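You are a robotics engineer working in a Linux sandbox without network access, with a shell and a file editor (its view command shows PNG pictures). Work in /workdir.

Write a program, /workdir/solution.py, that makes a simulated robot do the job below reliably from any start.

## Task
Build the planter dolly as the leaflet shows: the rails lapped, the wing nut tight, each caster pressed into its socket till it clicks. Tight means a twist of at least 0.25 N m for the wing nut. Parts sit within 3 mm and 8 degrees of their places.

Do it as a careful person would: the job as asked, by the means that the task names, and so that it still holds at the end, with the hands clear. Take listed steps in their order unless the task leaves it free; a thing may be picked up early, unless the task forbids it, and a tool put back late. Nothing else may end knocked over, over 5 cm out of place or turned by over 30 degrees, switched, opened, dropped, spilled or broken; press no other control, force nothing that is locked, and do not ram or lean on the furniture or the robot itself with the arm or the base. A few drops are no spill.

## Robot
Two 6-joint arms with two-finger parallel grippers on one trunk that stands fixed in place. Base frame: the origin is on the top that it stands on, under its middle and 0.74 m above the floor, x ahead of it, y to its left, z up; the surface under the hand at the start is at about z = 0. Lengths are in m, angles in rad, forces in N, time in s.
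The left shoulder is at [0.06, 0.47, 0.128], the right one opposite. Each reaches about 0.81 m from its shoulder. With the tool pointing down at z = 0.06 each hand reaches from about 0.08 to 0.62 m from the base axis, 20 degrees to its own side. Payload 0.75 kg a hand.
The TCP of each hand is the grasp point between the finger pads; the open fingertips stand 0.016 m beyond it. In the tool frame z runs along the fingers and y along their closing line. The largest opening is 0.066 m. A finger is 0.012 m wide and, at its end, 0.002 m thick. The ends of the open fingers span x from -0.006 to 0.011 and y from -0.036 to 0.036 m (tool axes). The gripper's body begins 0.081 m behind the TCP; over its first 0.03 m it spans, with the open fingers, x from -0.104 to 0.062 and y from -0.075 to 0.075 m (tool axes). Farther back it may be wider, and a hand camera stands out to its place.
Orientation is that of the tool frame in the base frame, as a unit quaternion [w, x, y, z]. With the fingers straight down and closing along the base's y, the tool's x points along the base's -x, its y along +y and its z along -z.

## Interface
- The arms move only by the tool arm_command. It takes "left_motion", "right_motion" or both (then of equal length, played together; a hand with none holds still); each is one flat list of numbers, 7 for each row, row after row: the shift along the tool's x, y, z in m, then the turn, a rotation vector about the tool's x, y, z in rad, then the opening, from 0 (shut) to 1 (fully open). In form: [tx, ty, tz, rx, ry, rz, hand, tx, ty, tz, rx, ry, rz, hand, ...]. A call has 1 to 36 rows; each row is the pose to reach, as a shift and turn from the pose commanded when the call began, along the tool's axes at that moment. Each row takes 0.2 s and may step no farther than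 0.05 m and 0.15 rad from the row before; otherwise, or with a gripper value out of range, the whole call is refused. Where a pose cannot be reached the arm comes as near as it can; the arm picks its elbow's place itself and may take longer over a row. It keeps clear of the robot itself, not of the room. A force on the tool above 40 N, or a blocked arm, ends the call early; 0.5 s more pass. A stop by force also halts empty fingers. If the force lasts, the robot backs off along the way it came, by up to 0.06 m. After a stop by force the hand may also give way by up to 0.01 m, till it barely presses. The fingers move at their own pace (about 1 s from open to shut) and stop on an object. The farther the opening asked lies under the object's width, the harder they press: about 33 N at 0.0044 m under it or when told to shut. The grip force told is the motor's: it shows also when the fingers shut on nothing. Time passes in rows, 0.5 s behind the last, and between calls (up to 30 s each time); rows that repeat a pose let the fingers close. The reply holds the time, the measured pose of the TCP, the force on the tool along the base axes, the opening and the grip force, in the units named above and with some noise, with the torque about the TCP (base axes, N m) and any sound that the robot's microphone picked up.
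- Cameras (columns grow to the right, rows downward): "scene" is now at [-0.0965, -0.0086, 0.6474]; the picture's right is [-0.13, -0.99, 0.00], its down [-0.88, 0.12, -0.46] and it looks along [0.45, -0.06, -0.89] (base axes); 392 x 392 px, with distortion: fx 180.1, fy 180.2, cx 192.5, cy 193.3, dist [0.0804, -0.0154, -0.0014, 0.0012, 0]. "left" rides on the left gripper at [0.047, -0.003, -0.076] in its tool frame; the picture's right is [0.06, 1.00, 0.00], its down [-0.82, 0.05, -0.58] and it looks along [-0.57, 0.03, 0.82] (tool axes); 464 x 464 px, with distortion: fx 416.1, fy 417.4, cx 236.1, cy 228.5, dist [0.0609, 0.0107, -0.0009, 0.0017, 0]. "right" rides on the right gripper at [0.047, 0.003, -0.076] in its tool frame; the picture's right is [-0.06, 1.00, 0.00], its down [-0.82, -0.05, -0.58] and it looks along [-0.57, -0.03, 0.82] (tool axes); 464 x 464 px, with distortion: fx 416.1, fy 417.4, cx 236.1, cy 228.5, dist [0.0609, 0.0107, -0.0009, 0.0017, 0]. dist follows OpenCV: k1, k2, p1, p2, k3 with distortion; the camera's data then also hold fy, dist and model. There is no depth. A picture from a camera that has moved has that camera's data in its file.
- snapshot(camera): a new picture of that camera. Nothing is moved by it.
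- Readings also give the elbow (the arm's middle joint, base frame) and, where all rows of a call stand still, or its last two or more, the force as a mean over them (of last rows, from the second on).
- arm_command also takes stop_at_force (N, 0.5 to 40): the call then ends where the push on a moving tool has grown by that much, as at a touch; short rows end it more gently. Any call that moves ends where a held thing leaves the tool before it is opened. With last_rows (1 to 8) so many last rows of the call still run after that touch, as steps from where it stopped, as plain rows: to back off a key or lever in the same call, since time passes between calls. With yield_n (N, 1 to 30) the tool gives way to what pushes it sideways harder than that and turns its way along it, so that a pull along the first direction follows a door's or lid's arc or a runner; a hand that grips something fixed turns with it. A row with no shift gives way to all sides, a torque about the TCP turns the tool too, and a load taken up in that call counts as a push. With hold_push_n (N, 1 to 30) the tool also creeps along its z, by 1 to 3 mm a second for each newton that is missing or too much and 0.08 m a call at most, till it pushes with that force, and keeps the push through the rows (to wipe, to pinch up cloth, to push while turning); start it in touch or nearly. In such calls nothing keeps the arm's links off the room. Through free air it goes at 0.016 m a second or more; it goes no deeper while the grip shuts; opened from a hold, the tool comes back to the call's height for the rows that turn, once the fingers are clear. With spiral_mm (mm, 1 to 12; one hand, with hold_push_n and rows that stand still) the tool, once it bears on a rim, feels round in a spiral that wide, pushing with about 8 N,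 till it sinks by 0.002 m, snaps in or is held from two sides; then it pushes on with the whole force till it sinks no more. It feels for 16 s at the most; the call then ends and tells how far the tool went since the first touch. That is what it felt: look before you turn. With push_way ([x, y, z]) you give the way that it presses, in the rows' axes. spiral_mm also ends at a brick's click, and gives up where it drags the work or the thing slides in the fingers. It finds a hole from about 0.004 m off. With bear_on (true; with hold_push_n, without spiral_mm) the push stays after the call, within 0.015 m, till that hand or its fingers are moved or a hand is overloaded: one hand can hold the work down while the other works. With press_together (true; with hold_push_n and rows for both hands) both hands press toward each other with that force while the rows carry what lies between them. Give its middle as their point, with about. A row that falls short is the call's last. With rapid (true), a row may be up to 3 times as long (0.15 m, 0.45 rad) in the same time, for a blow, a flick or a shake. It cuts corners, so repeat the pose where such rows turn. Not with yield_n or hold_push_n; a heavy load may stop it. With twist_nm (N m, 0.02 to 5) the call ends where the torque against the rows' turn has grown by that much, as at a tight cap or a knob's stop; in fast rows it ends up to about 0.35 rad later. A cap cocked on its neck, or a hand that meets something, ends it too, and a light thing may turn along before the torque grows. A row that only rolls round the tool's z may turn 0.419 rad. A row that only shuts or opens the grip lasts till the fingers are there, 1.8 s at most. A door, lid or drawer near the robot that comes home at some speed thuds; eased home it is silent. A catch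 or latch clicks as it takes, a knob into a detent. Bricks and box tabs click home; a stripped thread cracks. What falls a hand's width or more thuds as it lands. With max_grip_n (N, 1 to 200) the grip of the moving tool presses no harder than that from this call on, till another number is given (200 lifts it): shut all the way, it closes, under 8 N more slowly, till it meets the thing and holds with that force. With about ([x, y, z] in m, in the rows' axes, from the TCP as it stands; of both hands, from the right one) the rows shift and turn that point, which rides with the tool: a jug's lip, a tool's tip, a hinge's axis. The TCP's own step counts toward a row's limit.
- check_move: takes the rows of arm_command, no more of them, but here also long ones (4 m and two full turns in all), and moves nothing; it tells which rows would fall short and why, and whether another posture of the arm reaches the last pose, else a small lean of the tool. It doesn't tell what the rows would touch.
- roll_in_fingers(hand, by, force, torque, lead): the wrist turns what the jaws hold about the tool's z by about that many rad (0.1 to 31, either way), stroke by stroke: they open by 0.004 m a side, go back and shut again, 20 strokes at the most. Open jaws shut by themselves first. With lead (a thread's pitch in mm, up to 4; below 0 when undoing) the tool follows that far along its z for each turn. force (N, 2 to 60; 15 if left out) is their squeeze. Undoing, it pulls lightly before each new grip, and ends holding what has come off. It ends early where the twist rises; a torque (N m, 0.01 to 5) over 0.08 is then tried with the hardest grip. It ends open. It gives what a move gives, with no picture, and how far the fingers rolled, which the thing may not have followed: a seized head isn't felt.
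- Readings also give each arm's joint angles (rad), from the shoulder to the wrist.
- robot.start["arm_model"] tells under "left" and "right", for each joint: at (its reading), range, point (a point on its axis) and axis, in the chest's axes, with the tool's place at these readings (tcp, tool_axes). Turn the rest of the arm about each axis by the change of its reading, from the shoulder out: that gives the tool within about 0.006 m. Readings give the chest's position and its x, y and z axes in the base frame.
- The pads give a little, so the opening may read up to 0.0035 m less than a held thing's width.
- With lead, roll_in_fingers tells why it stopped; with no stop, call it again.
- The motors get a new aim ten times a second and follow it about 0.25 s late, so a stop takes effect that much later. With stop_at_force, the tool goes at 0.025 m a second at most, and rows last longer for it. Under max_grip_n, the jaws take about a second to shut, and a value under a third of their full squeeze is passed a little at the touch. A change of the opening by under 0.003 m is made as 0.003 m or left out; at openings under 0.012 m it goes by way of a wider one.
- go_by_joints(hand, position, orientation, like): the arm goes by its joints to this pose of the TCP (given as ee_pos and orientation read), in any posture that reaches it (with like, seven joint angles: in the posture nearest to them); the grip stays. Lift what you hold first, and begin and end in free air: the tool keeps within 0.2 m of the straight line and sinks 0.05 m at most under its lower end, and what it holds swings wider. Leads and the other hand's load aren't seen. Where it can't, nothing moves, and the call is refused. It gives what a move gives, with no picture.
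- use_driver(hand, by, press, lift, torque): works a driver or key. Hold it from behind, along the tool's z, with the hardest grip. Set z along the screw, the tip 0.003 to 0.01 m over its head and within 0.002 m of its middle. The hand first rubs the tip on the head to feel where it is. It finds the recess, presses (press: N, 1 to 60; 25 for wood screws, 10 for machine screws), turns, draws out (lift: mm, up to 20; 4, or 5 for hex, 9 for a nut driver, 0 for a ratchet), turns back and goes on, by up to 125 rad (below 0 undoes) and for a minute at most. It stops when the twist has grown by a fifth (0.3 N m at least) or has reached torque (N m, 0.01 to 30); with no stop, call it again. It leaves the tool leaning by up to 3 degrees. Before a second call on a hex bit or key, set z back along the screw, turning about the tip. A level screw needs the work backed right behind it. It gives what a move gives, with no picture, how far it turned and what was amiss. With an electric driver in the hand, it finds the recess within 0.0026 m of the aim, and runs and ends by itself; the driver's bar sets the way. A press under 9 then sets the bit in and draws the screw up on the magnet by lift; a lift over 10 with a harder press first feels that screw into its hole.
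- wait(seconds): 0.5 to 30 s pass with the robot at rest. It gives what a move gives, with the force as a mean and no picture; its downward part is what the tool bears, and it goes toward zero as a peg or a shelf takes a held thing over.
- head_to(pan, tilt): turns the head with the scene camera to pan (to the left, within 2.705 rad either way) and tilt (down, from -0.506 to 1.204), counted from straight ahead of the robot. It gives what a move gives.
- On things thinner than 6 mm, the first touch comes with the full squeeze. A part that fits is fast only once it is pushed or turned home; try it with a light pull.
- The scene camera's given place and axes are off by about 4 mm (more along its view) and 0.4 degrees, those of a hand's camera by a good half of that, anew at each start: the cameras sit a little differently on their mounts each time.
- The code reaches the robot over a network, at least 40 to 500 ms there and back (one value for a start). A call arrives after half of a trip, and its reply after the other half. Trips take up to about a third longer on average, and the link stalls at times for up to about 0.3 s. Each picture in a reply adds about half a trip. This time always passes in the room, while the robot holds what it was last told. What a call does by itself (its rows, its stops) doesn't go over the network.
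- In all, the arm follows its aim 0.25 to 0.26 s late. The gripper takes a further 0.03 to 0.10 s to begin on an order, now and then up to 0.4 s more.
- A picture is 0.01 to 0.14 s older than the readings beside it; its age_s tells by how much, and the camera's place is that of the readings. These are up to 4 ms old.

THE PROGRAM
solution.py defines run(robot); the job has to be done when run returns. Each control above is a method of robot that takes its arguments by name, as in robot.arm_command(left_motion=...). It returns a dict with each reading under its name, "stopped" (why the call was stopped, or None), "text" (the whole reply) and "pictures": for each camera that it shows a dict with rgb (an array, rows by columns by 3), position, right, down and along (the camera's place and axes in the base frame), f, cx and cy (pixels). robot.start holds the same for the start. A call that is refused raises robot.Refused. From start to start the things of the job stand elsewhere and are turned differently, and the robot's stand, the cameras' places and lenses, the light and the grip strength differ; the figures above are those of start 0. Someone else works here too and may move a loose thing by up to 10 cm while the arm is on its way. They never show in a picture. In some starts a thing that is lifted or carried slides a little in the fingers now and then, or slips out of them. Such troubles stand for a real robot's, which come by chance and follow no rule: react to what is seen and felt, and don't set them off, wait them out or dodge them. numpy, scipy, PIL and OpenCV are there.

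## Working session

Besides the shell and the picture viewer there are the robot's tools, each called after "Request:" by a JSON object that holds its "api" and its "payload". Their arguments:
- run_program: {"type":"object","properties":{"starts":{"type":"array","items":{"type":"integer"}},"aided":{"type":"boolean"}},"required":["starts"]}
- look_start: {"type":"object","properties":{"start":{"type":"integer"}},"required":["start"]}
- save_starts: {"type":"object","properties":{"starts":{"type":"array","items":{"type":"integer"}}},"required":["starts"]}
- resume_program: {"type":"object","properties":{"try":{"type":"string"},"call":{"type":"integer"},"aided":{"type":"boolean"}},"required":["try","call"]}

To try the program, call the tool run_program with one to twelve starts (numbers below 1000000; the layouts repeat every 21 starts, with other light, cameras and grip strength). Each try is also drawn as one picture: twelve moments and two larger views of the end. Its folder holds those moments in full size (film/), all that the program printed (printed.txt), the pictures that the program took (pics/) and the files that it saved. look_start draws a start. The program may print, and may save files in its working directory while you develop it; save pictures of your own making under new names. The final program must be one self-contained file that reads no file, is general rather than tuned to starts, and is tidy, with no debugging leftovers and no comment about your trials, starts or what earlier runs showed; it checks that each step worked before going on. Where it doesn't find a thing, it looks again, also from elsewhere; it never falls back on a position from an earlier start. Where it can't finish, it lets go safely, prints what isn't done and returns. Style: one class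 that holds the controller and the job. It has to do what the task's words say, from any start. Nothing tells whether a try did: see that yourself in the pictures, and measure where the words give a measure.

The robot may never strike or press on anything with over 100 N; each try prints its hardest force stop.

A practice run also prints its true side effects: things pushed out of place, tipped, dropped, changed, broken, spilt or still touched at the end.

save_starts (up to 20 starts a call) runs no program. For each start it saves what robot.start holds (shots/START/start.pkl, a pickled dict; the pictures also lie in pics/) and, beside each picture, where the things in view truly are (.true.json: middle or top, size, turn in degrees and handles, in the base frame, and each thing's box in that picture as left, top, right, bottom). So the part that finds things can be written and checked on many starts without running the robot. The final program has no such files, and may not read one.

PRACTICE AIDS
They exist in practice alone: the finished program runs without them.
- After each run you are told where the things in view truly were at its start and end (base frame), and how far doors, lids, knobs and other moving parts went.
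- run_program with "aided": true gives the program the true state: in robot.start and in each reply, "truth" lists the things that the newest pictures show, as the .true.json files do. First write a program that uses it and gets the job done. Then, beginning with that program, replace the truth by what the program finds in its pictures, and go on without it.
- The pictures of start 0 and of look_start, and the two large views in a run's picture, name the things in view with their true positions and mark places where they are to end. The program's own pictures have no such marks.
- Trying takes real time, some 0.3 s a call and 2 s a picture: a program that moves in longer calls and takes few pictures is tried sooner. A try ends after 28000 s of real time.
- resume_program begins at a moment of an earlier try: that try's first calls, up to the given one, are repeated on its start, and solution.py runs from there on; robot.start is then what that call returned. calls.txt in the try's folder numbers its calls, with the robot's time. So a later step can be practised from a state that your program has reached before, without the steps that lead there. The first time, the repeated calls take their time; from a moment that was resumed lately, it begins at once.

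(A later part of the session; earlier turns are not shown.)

```bash
cd /workdir; cat src/10_geometry.py src/20_shapes.py src/22_kinds.py
```

```text
"""Builds the planter dolly: laps the rails, tightens the wing nut, sets the sockets, presses in the casters.

The hand cameras survey the table. Specks of the table top that show in several pictures calibrate both
arms, and shape models fitted to the pictures' edges give the parts' poses. Every grasp is planned against
a height map of what was seen, and every step is checked by sight and feel before the next one begins.
"""
import itertools
import math
from collections import Counter
from contextlib import suppress
from types import SimpleNamespace as Record

import cv2
import numpy as np
from scipy.spatial import ConvexHull
from scipy.spatial.transform import Rotation

MM = 0.001
DEG = math.pi / 180
UP = np.array([0.0, 0.0, 1.0])


# ---------------------------------------------------------------- rigid motions

def rx(angle):
    c, s = math.cos(angle), math.sin(angle)
    return np.array([[1, 0, 0], [0, c, -s], [0, s, c]])


def ry(angle):
    c, s = math.cos(angle), math.sin(angle)
    return np.array([[c, 0, s], [0, 1, 0], [-s, 0, c]])


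def rz(angle):
    c, s = math.cos(angle), math.sin(angle)
    return np.array([[c, -s, 0], [s, c, 0], [0, 0, 1]])


def frame(turn=np.eye(3), place=(0, 0, 0)):
    pose = np.eye(4)
    pose[:3, :3], pose[:3, 3] = turn, place
    return pose


def inverse(pose):
    return frame(pose[:3, :3].T, -pose[:3, :3].T @ pose[:3, 3])


def shifted(pose, by):
    return frame(pose[:3, :3], pose[:3, 3] + by)


def apply(pose, points):
    return np.asarray(points) @ pose[:3, :3].T + pose[:3, 3]


def from_twist(twist):
    return frame(cv2.Rodrigues(np.array(twist[3:], float))[0], twist[:3])


def to_twist(pose):
    return np.r_[pose[:3, 3], Rotation.from_matrix(pose[:3, :3]).as_rotvec()]


def unit(vectors):
    return vectors / np.maximum(np.linalg.norm(vectors, axis=-1, keepdims=True), 1e-12)


def wrap(angle, period=2 * math.pi):
    return (angle + period / 2) % period - period / 2


def heading(pose):
    return math.atan2(pose[1, 0], pose[0, 0])


def apart(a, b):
    """Distance and angle between two poses."""
    cosine = (np.trace(a[:3, :3].T @ b[:3, :3]) - 1) / 2
    return np.linalg.norm(a[:3, 3] - b[:3, 3]), math.acos(np.clip(cosine, -1, 1))


# ---------------------------------------------------------------- the arms

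HANDS = ('left', 'right')
SIDE = {'left': 1, 'right': -1}
SHOULDER = {hand: np.array([0.06, 0.47 * SIDE[hand], 0.128]) for hand in HANDS}
READING_SIGN = {'left': np.array([-1, 1, 1, -1, 1, -1]), 'right': np.ones(6)}
UPPER_ARM, FOREARM, WRIST_TO_TCP = np.array([0.05955, 0, 0.3]), 0.3, 0.1997
JOINT_LOW = np.array([-2.6, -1.6, 0.5, -2.0, 0.3, -2.95])
JOINT_HIGH = np.array([2.6, 1.17, 2.85, 2.0, 2.12, 2.95])
JOINT_PLAY = np.array([2.8, 17, 4.2, 2.2, 2.4, 2.2]) / 1000
JOINT_STIFFNESS = np.array([200, 200, 200, 60, 60, 60])
TOOL_DOWN = np.diag([-1.0, 1.0, -1.0])


def arm_chain(hand, q):
    """The tool's pose, and a point on and the direction of each joint's axis."""
    base = rz(q[0])
    upper = base @ ry(q[1])
    fore = upper @ ry(q[2])
    rolled = fore @ rz(q[3])
    tool = rolled @ ry(q[4]) @ rz(q[5])
    elbow = SHOULDER[hand] + upper @ UPPER_ARM
    wrist = elbow + fore[:, 2] * FOREARM
    points = np.array([SHOULDER[hand], SHOULDER[hand], elbow, wrist, wrist, wrist])
    axes = np.array([UP, base[:, 1], base[:, 1], fore[:, 2], rolled[:, 1], tool[:, 2]])
    return frame(tool, wrist + tool[:, 2] * WRIST_TO_TCP), points, axes


def forward(hand, q):
    return arm_chain(hand, q)[0]


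def backward(hand, pose):
    """The elbow-up joint angles that give this tool pose; None if it is out of reach."""
    x, y, z = pose[:3, 3] - pose[:3, 2] * WRIST_TO_TCP - SHOULDER[hand]
    out, upper, kink = math.hypot(x, y), math.hypot(*UPPER_ARM), math.atan2(UPPER_ARM[0], UPPER_ARM[2])
    cosine = (out * out + z * z - upper * upper - FOREARM ** 2) / (2 * upper * FOREARM)
    if abs(cosine) >= 1:
        return None
    bend = math.acos(cosine)
    pan = math.atan2(y, x)
    lift = math.atan2(out, z) - math.atan2(FOREARM * math.sin(bend), upper + FOREARM * cosine) - kink
    wrist = (rz(pan) @ ry(lift + bend + kink)).T @ pose[:3, :3]
    return np.array([pan, lift, bend + kink, math.atan2(wrist[1, 2], wrist[0, 2]),
                     math.acos(np.clip(wrist[2, 2], -1, 1)), math.atan2(wrist[2, 1], -wrist[2, 0])])


def nearby_joints(hand, q, pose):
    """The joint angles that give a pose very near to that of q."""
    tool, points, axes = arm_chain(hand, q)
    slope = np.c_[np.cross(axes, tool[:3, 3] - points), axes].T
    miss = np.r_[pose[:3, 3] - tool[:3, 3], to_twist(pose @ inverse(tool))[3:]]
    return q + np.linalg.lstsq(slope, miss, rcond=1e-3)[0]


def sag(hand, q):
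    """How far each soft joint's command has to lie beyond its angle to carry the arm's weight."""
    tool, points, axes = arm_chain(hand, q)
    tool_lever = np.cross(axes, tool[:3, 3] - points)[:, 2]
    wrist_lever = np.cross(axes, points[4] - points)[:, 2]
    return tool_lever * [0, 0.02, 0.012, 0.037, 0.015, 0] + wrist_lever * [0, 0.018, 0.008, 0, 0, 0]


def bearing(hand, q, force):
    """How far the joints' commands have to lead for a blocked tool to press straight down with this force."""
    tool, points, axes = arm_chain(hand, q)
    lever = np.cross(axes, tool[:3, 3] - points)[:, 2]
    return -force * lever / JOINT_STIFFNESS - JOINT_PLAY * np.tanh(lever / 0.05)


def opening_for(width):
    return float(np.interp(width / MM, [0, 10, 20, 32.8, 50, 66], [0, 0.15, 0.3, 0.5, 0.75, 1]))


# ---------------------------------------------------------------- shapes (drawn in mm, kept in m)

AXLE = 12, 0, 35


def solid(corners):
    corners = np.asarray(corners, float) * MM
    middle = (corners.max(0) + corners.min(0)) / 2
    hull = ConvexHull(corners)
    return Record(corners=corners[hull.vertices], faces=corners[hull.simplices], middle=middle,
                  planes=np.unique(np.round(hull.equations, 6), axis=0),
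                  radius=np.linalg.norm(corners - middle, axis=1).max())


def skin(solids, spacing):
    """Points spread over the faces of convex solids."""
    points = []
    for face in np.concatenate([s.faces for s in solids]):
        n = math.ceil(np.linalg.norm(face - np.roll(face, 1, 0), axis=1).max() / spacing)
        shares = [(i, j, n - i - j) for i in range(n + 1) for j in range(n + 1 - i)]
        points.append(np.array(shares) @ face / n)
    points = np.concatenate([s.corners for s in solids] + points)
    return points[np.unique(np.round(points / spacing * 1.5), axis=0, return_index=True)[1]]


def lathe(profile, at=(0, 0, 0), axes=(0, 1, 2), sides=32, creases=True, cuts=()):
    """A turned piece. profile: (radius, height) up its outside; cuts: where a new convex part begins."""
    def point(radius, height, angle):
        return np.array([radius * math.cos(angle), radius * math.sin(angle), height])[list(axes)]

    step = 2 * math.pi / sides
    slopes = np.diff(np.array(profile, float), axis=0)
    normals = unit(np.c_[slopes[:, 1], -slopes[:, 0]])
    edges = []
    for angle, (k, corner) in itertools.product(np.arange(sides) * step, enumerate(profile[:-1])):
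        start = point(*corner, angle) + at
        if k > 0 and corner[0] > 0:
            edges.append((start, point(*corner, angle + step) + at, point(*normals[k - 1], angle + step / 2),
                          point(*normals[k], angle + step / 2), creases and normals[k - 1] @ normals[k] < 0.9))
        if normals[k][0] > 0.1:
            edges.append((start, point(*profile[k + 1], angle) + at, point(*normals[k], angle - step / 2),
                          point(*normals[k], angle + step / 2), False))
    return edges, [[point(*corner, n * step) + at for corner in profile[i:j] for n in range(sides)]
                   for i, j in itertools.pairwise([0, *cuts, len(profile)])]


def prism(outline, y0, y1, convex_parts=None):
    """An outline of (x, z) corners, anticlockwise, pulled from y0 to y1."""
    sides = np.roll(outline, -1, 0) - np.array(outline, float)
    normals = unit(np.c_[sides[:, 1], np.zeros(len(sides)), -sides[:, 0]])
    edges = []
    for k, ((x, z), (dx, dz)) in enumerate(zip(outline, sides)):
        edges += [((x, y0, z), (x + dx, y0, z + dz), normals[k], (0, -1, 0), True),
                  ((x, y1, z), (x + dx, y1, z + dz), normals[k], (0, 1, 0), True),
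                  ((x, y0, z), (x, y1, z), normals[k - 1], normals[k], normals[k - 1] @ normals[k] < 0.5)]
    return edges, [[(x, y, z) for x, z in part for y in (y0, y1)] for part in convex_parts or [outline]]


def rim(centre, radius, normal=(0, 0, 1)):
    """A circle drawn on a face: the mouth of a hole or the edge of a hub."""
    across = np.array([1.0, 0, 0]), np.cross(normal, [1.0, 0, 0])
    points = [centre + radius * (math.cos(a) * across[0] + math.sin(a) * across[1])
              for a in np.linspace(0, 2 * math.pi, 25)]
    return [(a, b, normal, normal, True) for a, b in itertools.pairwise(points)], []


def box(x0, x1, z0, z1):
    return [(x0, z0), (x1, z0), (x1, z1), (x0, z1)]


def shape(*pieces, relief=0):
    """relief: how deep inside the convex solids an edge may lie and still be seen."""
    edges = [edge for piece in pieces for edge in piece[0]]
    start, end, left, right, crease = (np.array(column, float) for column in zip(*edges))
    solids = [solid(corners) for piece in pieces for corners in piece[1]]
    corners = np.concatenate([s.corners for s in solids])
    middle = (corners.max(0) + corners.min(0)) / 2
    return Record(start=start * MM, end=end * MM, left=left, right=right, crease=crease, solids=solids,
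                  corners=corners, middle=middle, radius=np.linalg.norm(corners - middle, axis=1).max(),
                  skin=skin(solids, 7 * MM), relief=relief * MM)


def rail(with_bolt):
    notch = [(-150, 0), (150, 0), (150, 26), (23.1, 26), (23.1, 13), (-23.1, 13), (-23.1, 26), (-150, 26)]
    ends = [box(-150, -23.1, 0, 26), box(23.1, 150, 0, 26)]
    holes = [rim((x, 0, 26), 7.9) for x in (-125, 125)]
    if with_bolt:
        bolt = lathe([(4, 13), (4, 38.5), (3.1, 40.2), (0, 40.2)], sides=20, creases=False)
        return prism(notch, -22.5, 22.5, ends + [box(-150, 150, 0, 13)]), bolt, *holes
    flipped = [(x, 26 - z) for x, z in notch[::-1]]
    return prism(flipped, -22.5, 22.5, ends + [box(-150, 150, 13, 26)]), rim((0, 0, 26), 4.65), *holes


def crosswise(piece):
    edges, solids = piece
    turn = rz(90 * DEG).T
    return [(*(np.array(edge[:4]) @ turn), edge[4]) for edge in edges], [np.array(corners) @ turn for corners in solids]


def socket_shape():
    return shape(lathe([(0, 0), (6.5, 0), (7.5, 0.9), (7.5, 18.8), (12, 18.8), (12, 29.6), (11.1, 31), (5.95, 31),
                        (4.35, 29.2), (4.35, 28)], cuts=(4,)), relief=2.6)


def nut_shape():
    wing = [(7, 3), (13.8, 5.75), (19.7, 14.45), (20.4, 17), (18.15, 21.1), (16.3, 22.6), (11.1, 21.4), (6.8, 13.55)]
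    return shape(lathe([(0, 0), (8.8, 0), (8.8, 11.95), (8.3, 12.45), (0, 12.45)]), prism(wing, -1.85, 1.85),
                 prism([(-x, z) for x, z in wing[::-1]], -1.85, 1.85),
                 rim((0, 0, 12.45), 4.25), rim((0, 0, 0), 4.8, (0, 0, -1)))


def caster_shape():
    """The origin is under the collar, the stem points down, and the wheel's axle runs along y."""
    stem = [(0, -25.2), (3.9, -25.2), (3.9, 0), (9, 0), (9, 4), (13.6, 4), (13.6, 9), (0, 9)]
    fork = [(-11.8, 9.2), (13, 9.2), (19.2, 34), (18.3, 37.3), (16.2, 39.2), (13.6, 41), (11, 40.9), (6.7, 38.3)]
    tyre = [(0, -9.5), (19, -9.5), (23, -6), (23, 6), (19, 9.5), (0, 9.5)]
    axle = [(0, -14.6), (3.45, -14.6), (3.45, 14.6), (0, 14.6)]
    return shape(lathe(stem, sides=24, cuts=(3, 5)), prism(fork, 11.15, 12.9), prism(fork, -12.9, -11.15),
                 lathe(tyre, AXLE, (1, 2, 0)), lathe(axle, AXLE, (1, 2, 0), sides=16),
                 *[rim(np.add(AXLE, (0, 10.1 * side, 0)), 15.1, (0, side, 0)) for side in (-1, 1)])


def block_shape(length, width, height, holes, radius):
    return shape(prism(box(-length / 2, length / 2, 0, height), -width / 2, width / 2),
                 *[rim((x, 0, height), radius) for x in holes])


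def finger_solid(side, width):
    """One finger in the tool frame, with the jaws this far apart."""
    sections = [(16, -0.5, 10, 0, 2), (-36, -24, 27, 4, 25), (-48, -25, 26, 5, 28), (-70, -19, 21, 6, 28)]
    return solid([(x, side * (y + width / MM / 2), z) for z, x0, x1, y0, y1 in sections
                  for x in (x0, x1) for y in (y0, y1)])


def fingertip_outline():
    """The edges of the fully open fingertips that the hand's camera sees against the table."""
    lines = [((7, 32.9, 16.4), (0.2, 32.9, 16.4)), ((-2.4, 33.2, 13.3), (-7.6, 34.7, -0.9)),
             ((9, 36.3, 13.9), (11.3, 41.2, 2.5))]
    start, end = np.concatenate([np.array(lines) * [1, side, 1] * MM for side in (-1, 1)]).transpose(1, 0, 2)
    facing_camera = np.tile(-UP, (len(start), 1))
    return Record(start=start, end=end, left=facing_camera, right=facing_camera, crease=1, solids=[], relief=0)


def gripper_body():
    """Slide, camera, motor, bracket and wrist in the tool frame, each with some room to spare."""
    bracket = [(-108, -86), (-127, -119), (-78, -146), (-50, -110)]
    parts = [(box(-26, 26, -103, -66), 82), (box(36, 70, -98, -66), 16), (box(-48, 18, -141, -91), 36),
             (bracket, 32), (box(-46, 46, -240, -129), 46)]
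    return [solid([(x, y, z) for x, z in outline for y in (-half, half)]) for outline, half in parts]


# ---------------------------------------------------------------- the things on the table

def kind(name, model, colour=None, count=0, rests=((0, 0, 180),), hue=0):
    """rests: its ways to lie on a level top, in degrees: tipped about x, then about y, and the turn after which
    it looks the same again."""
    poses = [frame(ry(pitch * DEG) @ rx(roll * DEG)) for roll, pitch, _ in rests]
    rests = [Record(pose=shifted(pose, -UP * apply(pose, model.corners)[:, 2].min()), period=period * DEG)
             for pose, (*_, period) in zip(poses, rests)]
    return Record(name=name, shape=model, colour=colour, count=count, rests=rests, hue=hue)


TABLE, GREY, WOOD, ORANGE = range(4)
RAIL_TOP, HOLE_SPAN, BOLT_TOP = 26 * MM, 125 * MM, 40 * MM
SOCKET_NECK, SOCKET_HEIGHT = 19 * MM, 31 * MM

BOLT_RAIL = kind('bolt rail', shape(*rail(with_bolt=True)), WOOD, 1, hue=1)
CROSS_RAIL = kind('cross rail', shape(*rail(with_bolt=False)), WOOD, 1, hue=-1)
FRAME = kind('lapped rails', shape(*rail(with_bolt=True), *map(crosswise, rail(with_bolt=False))), WOOD, 1)
SOCKET_BLOCK = kind('socket block', block_shape(199, 44, 26, (-75, -25, 25, 75), 7.75), WOOD, 1)
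CASTER_BLOCK = kind('caster block', block_shape(141, 70, 36, (-49, 49), 4.3), WOOD, 2)
SOCKET = kind('socket', socket_shape(), ORANGE, 4, ((0, 0, 0), (90, 0, 360), (180, 0, 0), (76, 0, 360)))
NUT = kind('wing nut', nut_shape(), GREY, 1, ((90, 0, 360), (0, 0, 180), (124, 0, 360)))
CASTER = kind('caster', caster_shape(), GREY, 4, ((90, 0, 360), (-90, 0, 360), (0, -95, 360), (0, 60, 360)))
LEAFLET = kind('leaflet', shape(prism([(0, 0), (193, 0), (165, 265), (150, 265)], -210, 210)), GREY, 1,
               ((0, 0, 180), (180, 180, 180)))
SEARCHES = (LEAFLET,), (BOLT_RAIL, CROSS_RAIL, CASTER_BLOCK, SOCKET_BLOCK), (SOCKET,), (CASTER,), (NUT,)
MAST = kind('camera mast', shape(lathe([(0, 0), (65, 0), (65, 30), (40, 30), (40, 700), (0, 700)], sides=12, cuts=(3,))))
ARM_BASE = kind('arm base', shape(lathe([(0, 0), (114, 0), (114, 25), (75, 25), (75, 170), (0, 170)], sides=12, cuts=(3,))))
UNSEEN = kind('unseen things', shape(prism([(-200, 0), (850, 0), (850, 350), (620, 350), (500, 100), (-200, 100)], -900, 900,
                                           [box(-200, 850, 0, 100), [(500, 100), (850, 100), (850, 350), (620, 350)]])))


def thing(of_kind, pose):
    """built: it is on the dolly and moves with it; done: it is home and fast."""
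    return Record(kind=of_kind, pose=pose, built=False, done=False)


def middle_of(item):
    return apply(item.pose, item.kind.shape.middle)


# ---------------------------------------------------------------- height maps

MAP_ORIGIN, MAP_CELL, MAP_SIZE = np.array([-0.2, -0.9]), 2 * MM, (525, 900)


def cell_of(points):
    cells = np.rint((points[..., :2] - MAP_ORIGIN) / MAP_CELL).astype(int)
    return cells[..., 0].clip(0, MAP_SIZE[0] - 1), cells[..., 1].clip(0, MAP_SIZE[1] - 1)


def height_map(things):
    """The height of the highest thing over each cell of the table."""
    heights = np.zeros(MAP_SIZE, np.float32)
    for item in things:
        for part in item.kind.shape.solids:
            corners = apply(item.pose, part.corners)
            (x0, x1), (y0, y1) = cell_of(np.array([corners.min(0), corners.max(0)]))
            places = np.dstack(np.mgrid[x0:x1 + 1, y0:y1 + 1]) * MAP_CELL + MAP_ORIGIN
            normals = part.planes[:, :3] @ item.pose[:3, :3].T
            room = normals @ item.pose[:3, 3] - part.planes[:, 3] + 0.7 * MM * np.hypot(*normals[:, :2].T)
            level = (room - places @ normals[:, :2].T) / np.where(np.abs(normals[:, 2]) < 1e-6, 1e-6, normals[:, 2])
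            roofs = normals[:, 2] > -1e-6
            top, bottom = level[..., roofs].min(2), level[..., ~roofs].max(2)
            patch = heights[x0:x1 + 1, y0:y1 + 1]
            np.maximum(patch, np.where(top > bottom, top, 0), out=patch)
    return heights


def widened(heights, margin):
    return cv2.dilate(heights, disc(round(margin / MAP_CELL)))


def headroom(heights, points):
    """How far the lowest of these points stays over what is under it."""
    return (points[..., 2] - heights[cell_of(points)]).min(-1)
```

```bash
cd /workdir; cat src/30_vision.py src/32_specks.py src/34_search.py
```

```text
# ---------------------------------------------------------------- pictures

def undistorted(picture):
    """A picture as a pinhole camera would see it, with its colour gradients."""
    height, width = picture['rgb'].shape[:2]
    f, cx, cy = picture['f'], picture['cx'], picture['cy']
    lens = np.array([[f, 0, cx], [0, picture.get('fy', f), cy], [0, 0, 1]])
    pinhole = np.array([[f, 0, cx], [0, f, cy], [0, 0, 1]])
    xs, ys = cv2.initUndistortRectifyMap(lens, np.array(picture.get('dist', [0] * 5), float), None, pinhole,
                                         (width, height), cv2.CV_32FC1)
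    rgb = cv2.remap(picture['rgb'], xs, ys, cv2.INTER_CUBIC, borderMode=cv2.BORDER_REPLICATE)
    red, green, blue = cv2.split(cv2.GaussianBlur(np.sqrt(rgb.astype(np.float32) + 8) * 16, (0, 0), 0.7))
    colour = np.dstack([(red + green + blue) * 0.233, (red - blue) * 1.3, (green - (red + blue) / 2) * 1.3])
    left, _, right = np.linalg.svd(np.array([picture['right'], picture['down'], picture['along']]).T)
    return Record(rgb=rgb, f=f, centre=np.array([cx, cy]), pinhole=pinhole,
                  pose=frame(left @ right, picture['position']),
                  free=(xs > 1) & (ys > 1) & (xs < width - 2) & (ys < height - 2),
                  gx=cv2.Sobel(colour, cv2.CV_32F, 1, 0, scale=1 / 8),
                  gy=cv2.Sobel(colour, cv2.CV_32F, 0, 1, scale=1 / 8))


def project(view, points):
    """Pixels of points given in the camera's frame."""
    return points[..., :2] / np.maximum(points[..., 2:], 0.01) * view.f + view.centre


def rays(view, pixels):
    return np.c_[(pixels - view.centre) / view.f, np.ones(len(pixels))]


def onto_table(camera, directions, height=0.0):
    directions = directions @ camera[:3, :3].T
    return camera[:3, 3] + directions * (height - camera[2, 3]) / np.minimum(directions[:, 2:], -1e-3)


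def in_picture(view, points):
    """Which of these points, given in the camera's frame, fall on the picture's free part."""
    columns, rows = np.rint(project(view, points)).astype(int).T
    height, width = view.free.shape
    inside = (points[:, 2] > 0.02) & (columns >= 0) & (rows >= 0) & (columns < width) & (rows < height)
    inside[inside] = view.free[rows[inside], columns[inside]]
    return inside


def silhouette(view, solids, pose):
    """The pixels that these solids cover; pose is in the camera's frame."""
    mask = np.zeros(view.free.shape, np.uint8)
    for part in solids:
        corners = apply(pose, part.corners)
        if corners[:, 2].max() > 0.01:
            outline = cv2.convexHull(project(view, corners).clip(-2e4, 2e4).astype(np.float32))
            cv2.fillConvexPoly(mask, np.rint(outline).astype(np.int32), 1)
    return mask


def disc(radius):
    return cv2.getStructuringElement(cv2.MORPH_ELLIPSE, (2 * radius + 1, 2 * radius + 1))


# ---------------------------------------------------------------- fitting shapes to edges

def hidden(solids, eye, points):
    """Which points the solids hide from the eye."""
    covered = np.zeros(len(points), bool)
    sight = points - eye
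    length = np.einsum('ij,ij->i', sight, sight)
    for part in solids:
        nearest = eye + sight * np.clip(sight @ (part.middle - eye) / length, 0, 1)[:, None]
        close = np.flatnonzero(~covered & (np.linalg.norm(nearest - part.middle, axis=1) < part.radius))
        if len(close):
            room = -0.12 * MM - (part.planes[:, :3] @ eye + part.planes[:, 3])
            rate = sight[close] @ part.planes[:, :3].T
            rate[np.abs(rate) < 1e-12] = 1e-12
            crossing = room / rate
            enters, leaves = np.where(rate < 0, crossing, 0).max(1), np.where(rate > 0, crossing, 1).min(1)
            covered[close] = enters.clip(0) < leaves.clip(None, 1)
    return covered


def edge_samples(model, pose, view, others=(), spacing=5.0):
    """Points along the edges that this view shows of a shape: place, pixel, normal in the picture, weight."""
    seen = inverse(view.pose) @ pose
    eye = inverse(seen)[:3, 3]
    left, right = (np.einsum('ij,ij->i', n, eye - model.start) > 0 for n in (model.left, model.right))
    weight = np.where(left != right, 1.0, left * model.crease)
    start, end, weight = model.start[weight > 0], model.end[weight > 0], weight[weight > 0]
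    steps = np.linalg.norm(project(view, apply(seen, start)) - project(view, apply(seen, end)), axis=1) / spacing
    count = np.ceil(steps).clip(1, 150).astype(int)
    edge = np.repeat(np.arange(len(count)), count)
    share = (np.arange(len(edge)) - (np.cumsum(count) - count)[edge] + 0.5) / count[edge]
    points = start[edge] + (end - start)[edge] * share[:, None]
    keep = in_picture(view, apply(seen, points))
    keep[keep] = ~hidden(model.solids, eye, points[keep] + unit(eye - points[keep]) * model.relief)
    for other in others:
        into = inverse(other.pose) @ pose
        keep[keep] = ~hidden(other.kind.shape.solids, apply(into, eye), apply(into, points[keep]))
    places = apply(seen, points[keep])
    along = (end - start)[edge[keep]] @ seen[:3, :3].T
    tangent = unit(along[:, :2] * places[:, 2:] - places[:, :2] * along[:, 2:])
    return Record(places=places, pixels=project(view, places), normals=np.c_[-tangent[:, 1], tangent[:, 0]],
                  weights=(weight * np.minimum(steps / count, 1))[edge[keep]])


def nearest_edges(view, samples, reach):
    """For each sample: how many pixels along its normal the likeliest edge lies, and how clear it is."""
    steps = np.arange(-reach - 1, reach + 2)
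    grid = (samples.pixels[:, None] + samples.normals[:, None] * steps[:, None]).astype(np.float32)
    gx, gy = (cv2.remap(g, grid, None, cv2.INTER_LINEAR) for g in (view.gx, view.gy))
    across = ((gx * samples.normals[:, 0, None, None] + gy * samples.normals[:, 1, None, None]) ** 2).sum(2)
    strength = np.sqrt(across) * (across / ((gx * gx + gy * gy).sum(2) + 1e-3)) ** 2
    middle = strength[:, 1:-1]
    peaks = (middle >= strength[:, :-2]) & (middle > strength[:, 2:]) & (middle > 1.2)
    merit = peaks * middle / (middle + 5) * np.exp(-0.5 * (steps[1:-1] / (0.7 * reach)) ** 2)
    best, each = merit.argmax(1), np.arange(len(merit))
    before, top, after = (strength[each, best + k] for k in range(3))
    between = np.clip(0.5 * (before - after) / np.minimum(before - 2 * top + after, -1e-6), -0.5, 0.5)
    return steps[best + 1] + between, np.where(merit[each, best] > 0, top / (top + 5), 0)


def fit(model, pose, views, axes, spread, others=(), farthest=10):
    """Moves a shape onto the edges in these views. spread: how far it may shift and turn about the given axes.

    The edges are sought up to farthest pixels off at first, then ever nearer.
    Returns its pose, the share of its outline that lies on edges (score), that share for the direction in
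    the axes' x-y plane that is least well borne out (weakest), and the outline's length (seen).
    """
    local, prior, twist = inverse(axes) @ pose, np.diag(1 / np.square(spread)), np.zeros(6)
    for reach in [r for r in (30, 22, 15, 10, 7, 5, 4, 3, 2, 2) if r <= farthest]:
        rows = []
        for view in views:
            samples = edge_samples(model, pose, view, others)
            if len(samples.weights):
                into = inverse(axes) @ view.pose
                pull = np.c_[samples.normals * view.f, -(samples.normals * (samples.pixels - view.centre)).sum(1)]
                pull = pull / samples.places[:, 2:] @ into[:3, :3].T
                lever = apply(into, samples.places) - twist[:3]
                rows.append(np.c_[pull, np.cross(lever, pull), samples.weights,
                                  np.transpose(nearest_edges(view, samples, reach))])
        if sum(map(len, rows)) < 8:
            return Record(pose=pose, score=0.0, weakest=0.0, seen=0.0)
        rows = np.concatenate(rows)
        slope, (weight, offset, clarity), step = rows[:, :6], rows[:, 6:].T, np.zeros(6)
        for _ in range(4):
            trust = weight * clarity / (1 + ((offset - slope @ step) / (0.25 * reach)) ** 2) ** 2 / (0.4 * reach) ** 2
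            step = np.linalg.solve(slope.T @ (slope * trust[:, None]) + prior,
                                   slope.T @ (trust * offset) - prior @ twist)
        twist += step
        pose = axes @ from_twist(twist) @ local
    on_edge = weight * clarity * np.exp(-0.5 * (offset - slope @ step) ** 2)
    ways = np.square(unit(slope[:, :2]) @ np.array([rz(a * DEG)[0, :2] for a in range(0, 180, 5)]).T) ** 2
    return Record(pose=pose, score=on_edge.sum() / weight.sum(), seen=weight.sum(),
                  weakest=(on_edge @ ways / (weight @ ways + 1)).min())


# ---------------------------------------------------------------- calibrating on the table's specks

# An arm's correction: its six joint offsets, the twist of its camera about the TCP, the twist of its base.
CORRECTION_SPREAD = np.array([15, 10, 10, 45, 30, 55, 0.2, 0.2, 0.3, 4, 4, 4, 5, 5, 2, 6, 6, 0.1]) / 1000


def true_mount(views):
    """Where the camera that took these views sits on its gripper, going by the open fingertips in them."""
    given = views[0].mount
    fingers = Record(f=views[0].f, centre=views[0].centre, pose=given, free=np.ones_like(views[0].free),
                     gx=np.median([view.gx for view in views], 0), gy=np.median([view.gy for view in views], 0))
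    found = fit(fingertip_outline(), np.eye(4), [fingers], np.eye(4), (0.01,) * 3 + (1e-4,) * 3, (), 30)
    return inverse(found.pose) @ given if found.score > 0.3 else given


def table_to_picture(view, origin, cell, height=0.0):
    """The homography from a grid on a level plane (rows along x, columns along y) into the picture."""
    grid = np.array([[0, cell, origin[0]], [cell, 0, origin[1]], [0, 0, height], [0, 0, 1]])
    return view.pinhole @ inverse(view.pose)[:3] @ grid


def find_specks(view, size=520, half=18):
    """The clearest light specks on the table: the ray to each, and the pattern round it seen from above."""
    bare = cv2.medianBlur(np.uint8(view.colours[TABLE]), 11) & view.free & (view.warmth < 0.5)
    origin = onto_table(view.pose, np.array([[0.0, 0.0, 1.0]]))[0, :2] - size * MM / 2
    homography = table_to_picture(view, origin, MM)
    flat, bare = (cv2.warpPerspective(np.float32(layer), homography, (size, size),
                                      flags=cv2.INTER_LINEAR | cv2.WARP_INVERSE_MAP)
                  for layer in (view.warmth, cv2.erode(bare.astype(np.uint8), disc(4))))
    fine, coarse = (cv2.GaussianBlur(flat * bare, (0, 0), s) / (cv2.GaussianBlur(bare, (0, 0), s) + 1e-3)
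                    for s in (1.3, 7))
    pattern = (fine - coarse) * bare
    peaks = (pattern >= cv2.dilate(pattern, disc(4))) & (cv2.erode(bare, disc(4)) > 0.99)
    rows, columns = np.nonzero(peaks[half:-half, half:-half])
    best = np.argsort(-pattern[rows + half, columns + half])[:120]
    offsets = np.arange(-half, half + 1, 2)
    window = np.exp(-0.5 * (offsets[:, None] ** 2 + offsets ** 2) / (0.6 * half) ** 2)
    pattern = np.tanh(pattern / 0.04)
    patches = [(pattern[r:r + 2 * half + 1:2, c:c + 2 * half + 1:2] * window).ravel()
               for r, c in zip(rows[best], columns[best])]
    pixels = np.c_[columns[best] + half, rows[best] + half, np.ones(len(best))] @ homography.T
    return Record(rays=rays(view, pixels[:, :2] / pixels[:, 2:]),
                  patterns=unit(np.reshape(patches, (len(best), window.size))))


def base_error(hand, correction):
    return frame(place=SHOULDER[hand]) @ from_twist(correction[12:]) @ frame(place=-SHOULDER[hand])


def camera_pose(view, correction):
    """Where a hand camera truly was."""
    tool = base_error(view.hand, correction) @ forward(view.hand, view.q + correction[:6])
    return tool @ from_twist(correction[6:12]) @ view.mount


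def matching_specks(views, reach, likeness):
    """The specks that two views share: (first view, second view, rays in the first, rays in the second)."""
    places = [onto_table(view.pose, view.specks.rays)[:, :2] for view in views]
    matches = []
    for (i, first), (j, second) in itertools.combinations(enumerate(views), 2):
        near = np.linalg.norm(places[i][:, None] - places[j], axis=2) < reach
        alike = first.specks.patterns @ second.specks.patterns.T * near
        if alike.size:
            a, b = np.nonzero((alike > likeness) & (alike >= alike.max(0)) & (alike >= alike.max(1)[:, None]))
            if len(a) >= 4:
                matches.append((i, j, first.specks.rays[a], second.specks.rays[b]))
    return matches


def adjusted(views, matches, corrections, scales):
    """The corrections of both arms that bring matching specks together, and what is left between them."""
    def misses(values):
        cameras = [camera_pose(view, values.reshape(2, -1)[HANDS.index(view.hand)]) for view in views]
        return np.concatenate([(onto_table(cameras[i], a) - onto_table(cameras[j], b))[:, :2]
                               / (cameras[i][2, 3] + cameras[j][2, 3]) * 0.7 for i, j, a, b in matches])

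    values = np.concatenate([corrections[hand] for hand in HANDS])
    prior = np.diag(1 / np.tile(CORRECTION_SPREAD, 2) ** 2)
    for scale in scales:
        miss = misses(values)
        slope = np.array([(misses(values + step) - miss).ravel() for step in np.eye(len(values)) * 1e-5]).T / 1e-5
        trust = np.repeat(1 / (1 + (miss ** 2).sum(1) / scale ** 2) ** 2, 2) / scale ** 2
        values -= np.linalg.solve(slope.T @ (slope * trust[:, None]) + prior,
                                  slope.T @ (trust * miss.ravel()) + prior @ values)
    return dict(zip(HANDS, values.reshape(2, -1))), np.linalg.norm(misses(values), axis=1)


# ---------------------------------------------------------------- finding things

WORK_AREA = np.array([[-0.04, -0.76], [0.76, 0.76]])
CLOSE_SPREAD, SEATED_SPREAD = (0.004, 0.004, 0.0005, 0.001, 0.001, 0.04), (0.004, 0.004, 0.004, 0.02, 0.02, 0.2)
FLAT_SPREAD, FREE_SPREAD = (0.01, 0.01, 0.0006, 0.003, 0.003, 0.2), (0.008, 0.008, 0.008, 0.25, 0.25, 0.2)


def classify(view, tints):
    """Adds to the view which pixels may show the table, grey parts, wood or an orange socket.

    Colours count from the blue table top's. tints collects how that looks to this camera, for views with little of it.
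    """
    red, green, blue = cv2.split(np.log(cv2.GaussianBlur(view.rgb.astype(np.float32), (0, 0), 0.8) + 8))
    warmth, redness = red - blue, red - green
    table = view.free & (np.abs(warmth - np.percentile(warmth[view.free], 20)) < 0.1)
    tints.append((np.median(warmth[table]), np.median(redness[table])))
    usual = np.median(tints[:30], axis=0)
    tint = tints[-1] if abs(tints[-1][0] - usual[0]) < 0.1 else np.float32(usual)
    warmth, redness = warmth - tint[0], redness - tint[1]
    brightest = view.rgb.max(2)
    glare = brightest > 245
    orange = (warmth > np.where(glare, 0.75, 0.85)) & (redness > np.where(glare, 0.33, 0.47))
    wood = (warmth > np.where(glare, 0.18, 0.4)) & ((warmth < 1.1) | (redness < np.where(glare, 0.45, 0.62)))
    view.colours = {TABLE: warmth < 0.13, GREY: (warmth >= 0.13) & (warmth < 0.42), WOOD: wood, ORANGE: orange}
    view.warmth, view.hue = warmth, redness - 0.45 * warmth


def outline_in(view, item):
    return silhouette(view, item.kind.shape.solids, inverse(view.pose) @ item.pose)


def unexplained(view, things):
    """The weight of each pixel as a sign of something new: none where a known thing accounts for it."""
    weight = view.free.astype(np.float32)
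    for item in things:
        covers = cv2.dilate(outline_in(view, item), disc(2)) > 0
        if item.kind.colour is None or item.kind is LEAFLET:
            weight[covers] = 0
        else:
            weight[covers & view.colours[item.kind.colour]] = -0.3
    return np.where(view.free, weight, 0)


def overhead(views, weights, colour, height, area, cell):
    """Seen from above at this height: +1 where the views agree on the colour, -1 where none shows it."""
    size = np.ceil((area[1] - area[0]) / cell).astype(int)
    total = np.zeros((*size, 2), np.float32)
    for view, weight in zip(views, weights):
        layers = np.dstack([np.where(view.colours[colour], weight, -np.abs(weight)), np.abs(weight)])
        total += cv2.warpPerspective(layers, table_to_picture(view, area[0], cell, height), size[::-1],
                                     flags=cv2.INTER_LINEAR | cv2.WARP_INVERSE_MAP)
    return total[..., 0] / np.maximum(total[..., 1], 0.8)


def table_area(views):
    """The part of the work area that the table top covers."""
    bare = overhead(views, [np.float32(view.free) for view in views], TABLE, 0, WORK_AREA, 4 * MM) > 0.5
    columns = np.flatnonzero(bare.mean(0) > 0.15)[[0, -1]]
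    return np.c_[WORK_AREA[:, 0], WORK_AREA[0, 1] + columns * 4 * MM]


def footprint(model, pose, cell, half):
    """A shape seen from above, in a square of cells round the origin."""
    mask = np.zeros((2 * half + 1, 2 * half + 1), np.uint8)
    for part in model.solids:
        corners = (apply(pose, part.corners)[:, 1::-1] / cell + half) * 16
        cv2.fillConvexPoly(mask, cv2.convexHull(np.rint(corners).astype(np.int32)), 1, shift=4)
    return mask


def proposals(of_kind, views, weights, area, floor):
    """The poses, resting at the height floor, at which a kind's footprint best matches its colour."""
    model = of_kind.shape
    cell = max(1.5 * MM, model.radius / 38)
    half = math.ceil(model.radius / cell) + 4
    found = []
    for way in of_kind.rests:
        middle = apply(way.pose, model.middle)
        level = 0 if of_kind is LEAFLET else middle[2] * (1 if of_kind.colour == GREY else 1.5)
        signs = overhead(views, weights, of_kind.colour, floor + level, area, cell)
        if signs.max() < 0.3:
            continue
        yaws = np.linspace(0, way.period, max(1, round(way.period * model.radius / cell / 3)), endpoint=False)
        poses = [frame(rz(yaw)) @ shifted(way.pose, -middle * [1, 1, 0]) for yaw in yaws]
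        best, choice = np.full(signs.shape, -1, np.float32), np.zeros(signs.shape, int)
        for k, pose in enumerate(poses):
            inner = footprint(model, pose, cell, half)
            border = cv2.dilate(inner, disc(4)) - cv2.dilate(inner, disc(1))
            stamp = inner / inner.sum() - 0.35 * border / border.sum()
            match = cv2.filter2D(signs, -1, stamp, borderType=cv2.BORDER_CONSTANT)
            choice[match > best] = k
            best = np.maximum(best, match)
        for row, column in zip(*np.nonzero((best >= cv2.dilate(best, disc(3))) & (best > 0.3))):
            place = np.r_[area[0] + cell * np.array([row, column]), floor]
            found.append((best[row, column], shifted(poses[choice[row, column]], place)))
    return sorted(found, key=lambda pair: -pair[0])[:12]


def facing(views, item):
    """The views that show a good part of this thing, best first."""
    points = apply(item.pose, item.kind.shape.skin[::7])
    shares = [in_picture(view, apply(inverse(view.pose), points)).mean() for view in views]
    merit = [share / np.linalg.norm(view.pose[:3, 3] - middle_of(item)) for share, view in zip(shares, views)]
    return [views[k] for k in np.argsort(merit)[::-1] if shares[k] > 0.35 * max(shares) and shares[k] > 0.05]


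def neighbours(item, things, reach=0.06):
    return [other for other in things if other is not item and np.linalg.norm(middle_of(other) - middle_of(item))
            < other.kind.shape.radius + item.kind.shape.radius + reach]


def colour_match(item, views, weights):
    """The share of a thing's outline that has its colour in these views, and how well its hue suits it."""
    right = wrong = hue = 0
    for view, weight in zip(views, weights):
        inside = cv2.erode(outline_in(view, item), disc(1)) > 0
        hits = inside & view.colours[item.kind.colour] & (weight > 0)
        right, hue = right + hits.sum(), hue + view.hue[hits].sum()
        wrong += np.abs(weight[inside & ~hits]).sum()
    return right / (right + wrong + 20), item.kind.hue * hue / (right + 1)


def examined(item, views, things, weights):
    """Fits a proposed thing to the views and returns how well it is borne out by edges and colour."""
    chosen = facing(views, item)[:4]
    others = neighbours(item, things)
    flat = max((fit(item.kind.shape, item.pose, chosen, frame(place=middle_of(item)), FLAT_SPREAD, others, reach)
                for reach in ((10, 22) if item.kind.colour == WOOD else (10,))), key=lambda found: found.score)
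    item.pose, score = flat.pose, flat.score
    if len(chosen) > 1 and item.kind is not LEAFLET:
        free = fit(item.kind.shape, item.pose, chosen, frame(place=middle_of(item)), FREE_SPREAD, others)
        if free.score > score + 0.08 and apply(free.pose, item.kind.shape.corners)[:, 2].min() > -2 * MM:
            item.pose, score = free.pose, free.score - 0.04
    share, hue = colour_match(item, chosen, [w for view in chosen for v, w in zip(views, weights) if v is view])
    return score * min(1.0, share / 0.7) ** 2 + hue


def candidates(of_kind, count, views, things, weights, area):
    """Likely things of a kind, on the table or on top of the wooden things."""
    floors = [(area, 0.0)]
    for item in things if of_kind.name in GRASPS else ():
        corners = apply(item.pose, item.kind.shape.corners)
        span = np.array([corners.min(0)[:2] - of_kind.shape.radius, corners.max(0)[:2] + of_kind.shape.radius])
        if item.kind.colour == WOOD:
            floors.append((span, item.pose[2, 3] + (36 if item.kind is CASTER_BLOCK else 26) * MM))
    places = [pair for span, floor in floors for pair in proposals(of_kind, views, weights, span, floor)]
    return [thing(of_kind, pose) for _, pose in sorted(places, key=lambda pair: -pair[0])[:count]]


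def discover(kinds, views, things, area, last_seen=()):
    """Looks in the views, also where they last were, for the things of these kinds that are not among the known."""
    weights = [unexplained(view, things) for view in views]
    missing = {k.name: k.count - sum(item.kind is k for item in things) for k in kinds}
    tried = [item for k in kinds if missing[k.name]
             for item in candidates(k, 3 * missing[k.name] + 3, views, things, weights, area)]
    tried += [thing(item.kind, item.pose) for item in last_seen if missing.get(item.kind.name)]
    merits = [examined(item, views, things, weights) for item in tried]
    found = []
    for merit, item in sorted(zip(merits, tried), key=lambda pair: -pair[0]):
        if merit > 0.25 and missing[item.kind.name]:
            if (height_map(found)[cell_of(apply(item.pose, item.kind.shape.skin))] > 0).mean() < 0.3:
                found.append(item)
                missing[item.kind.name] -= 1
    return found
```

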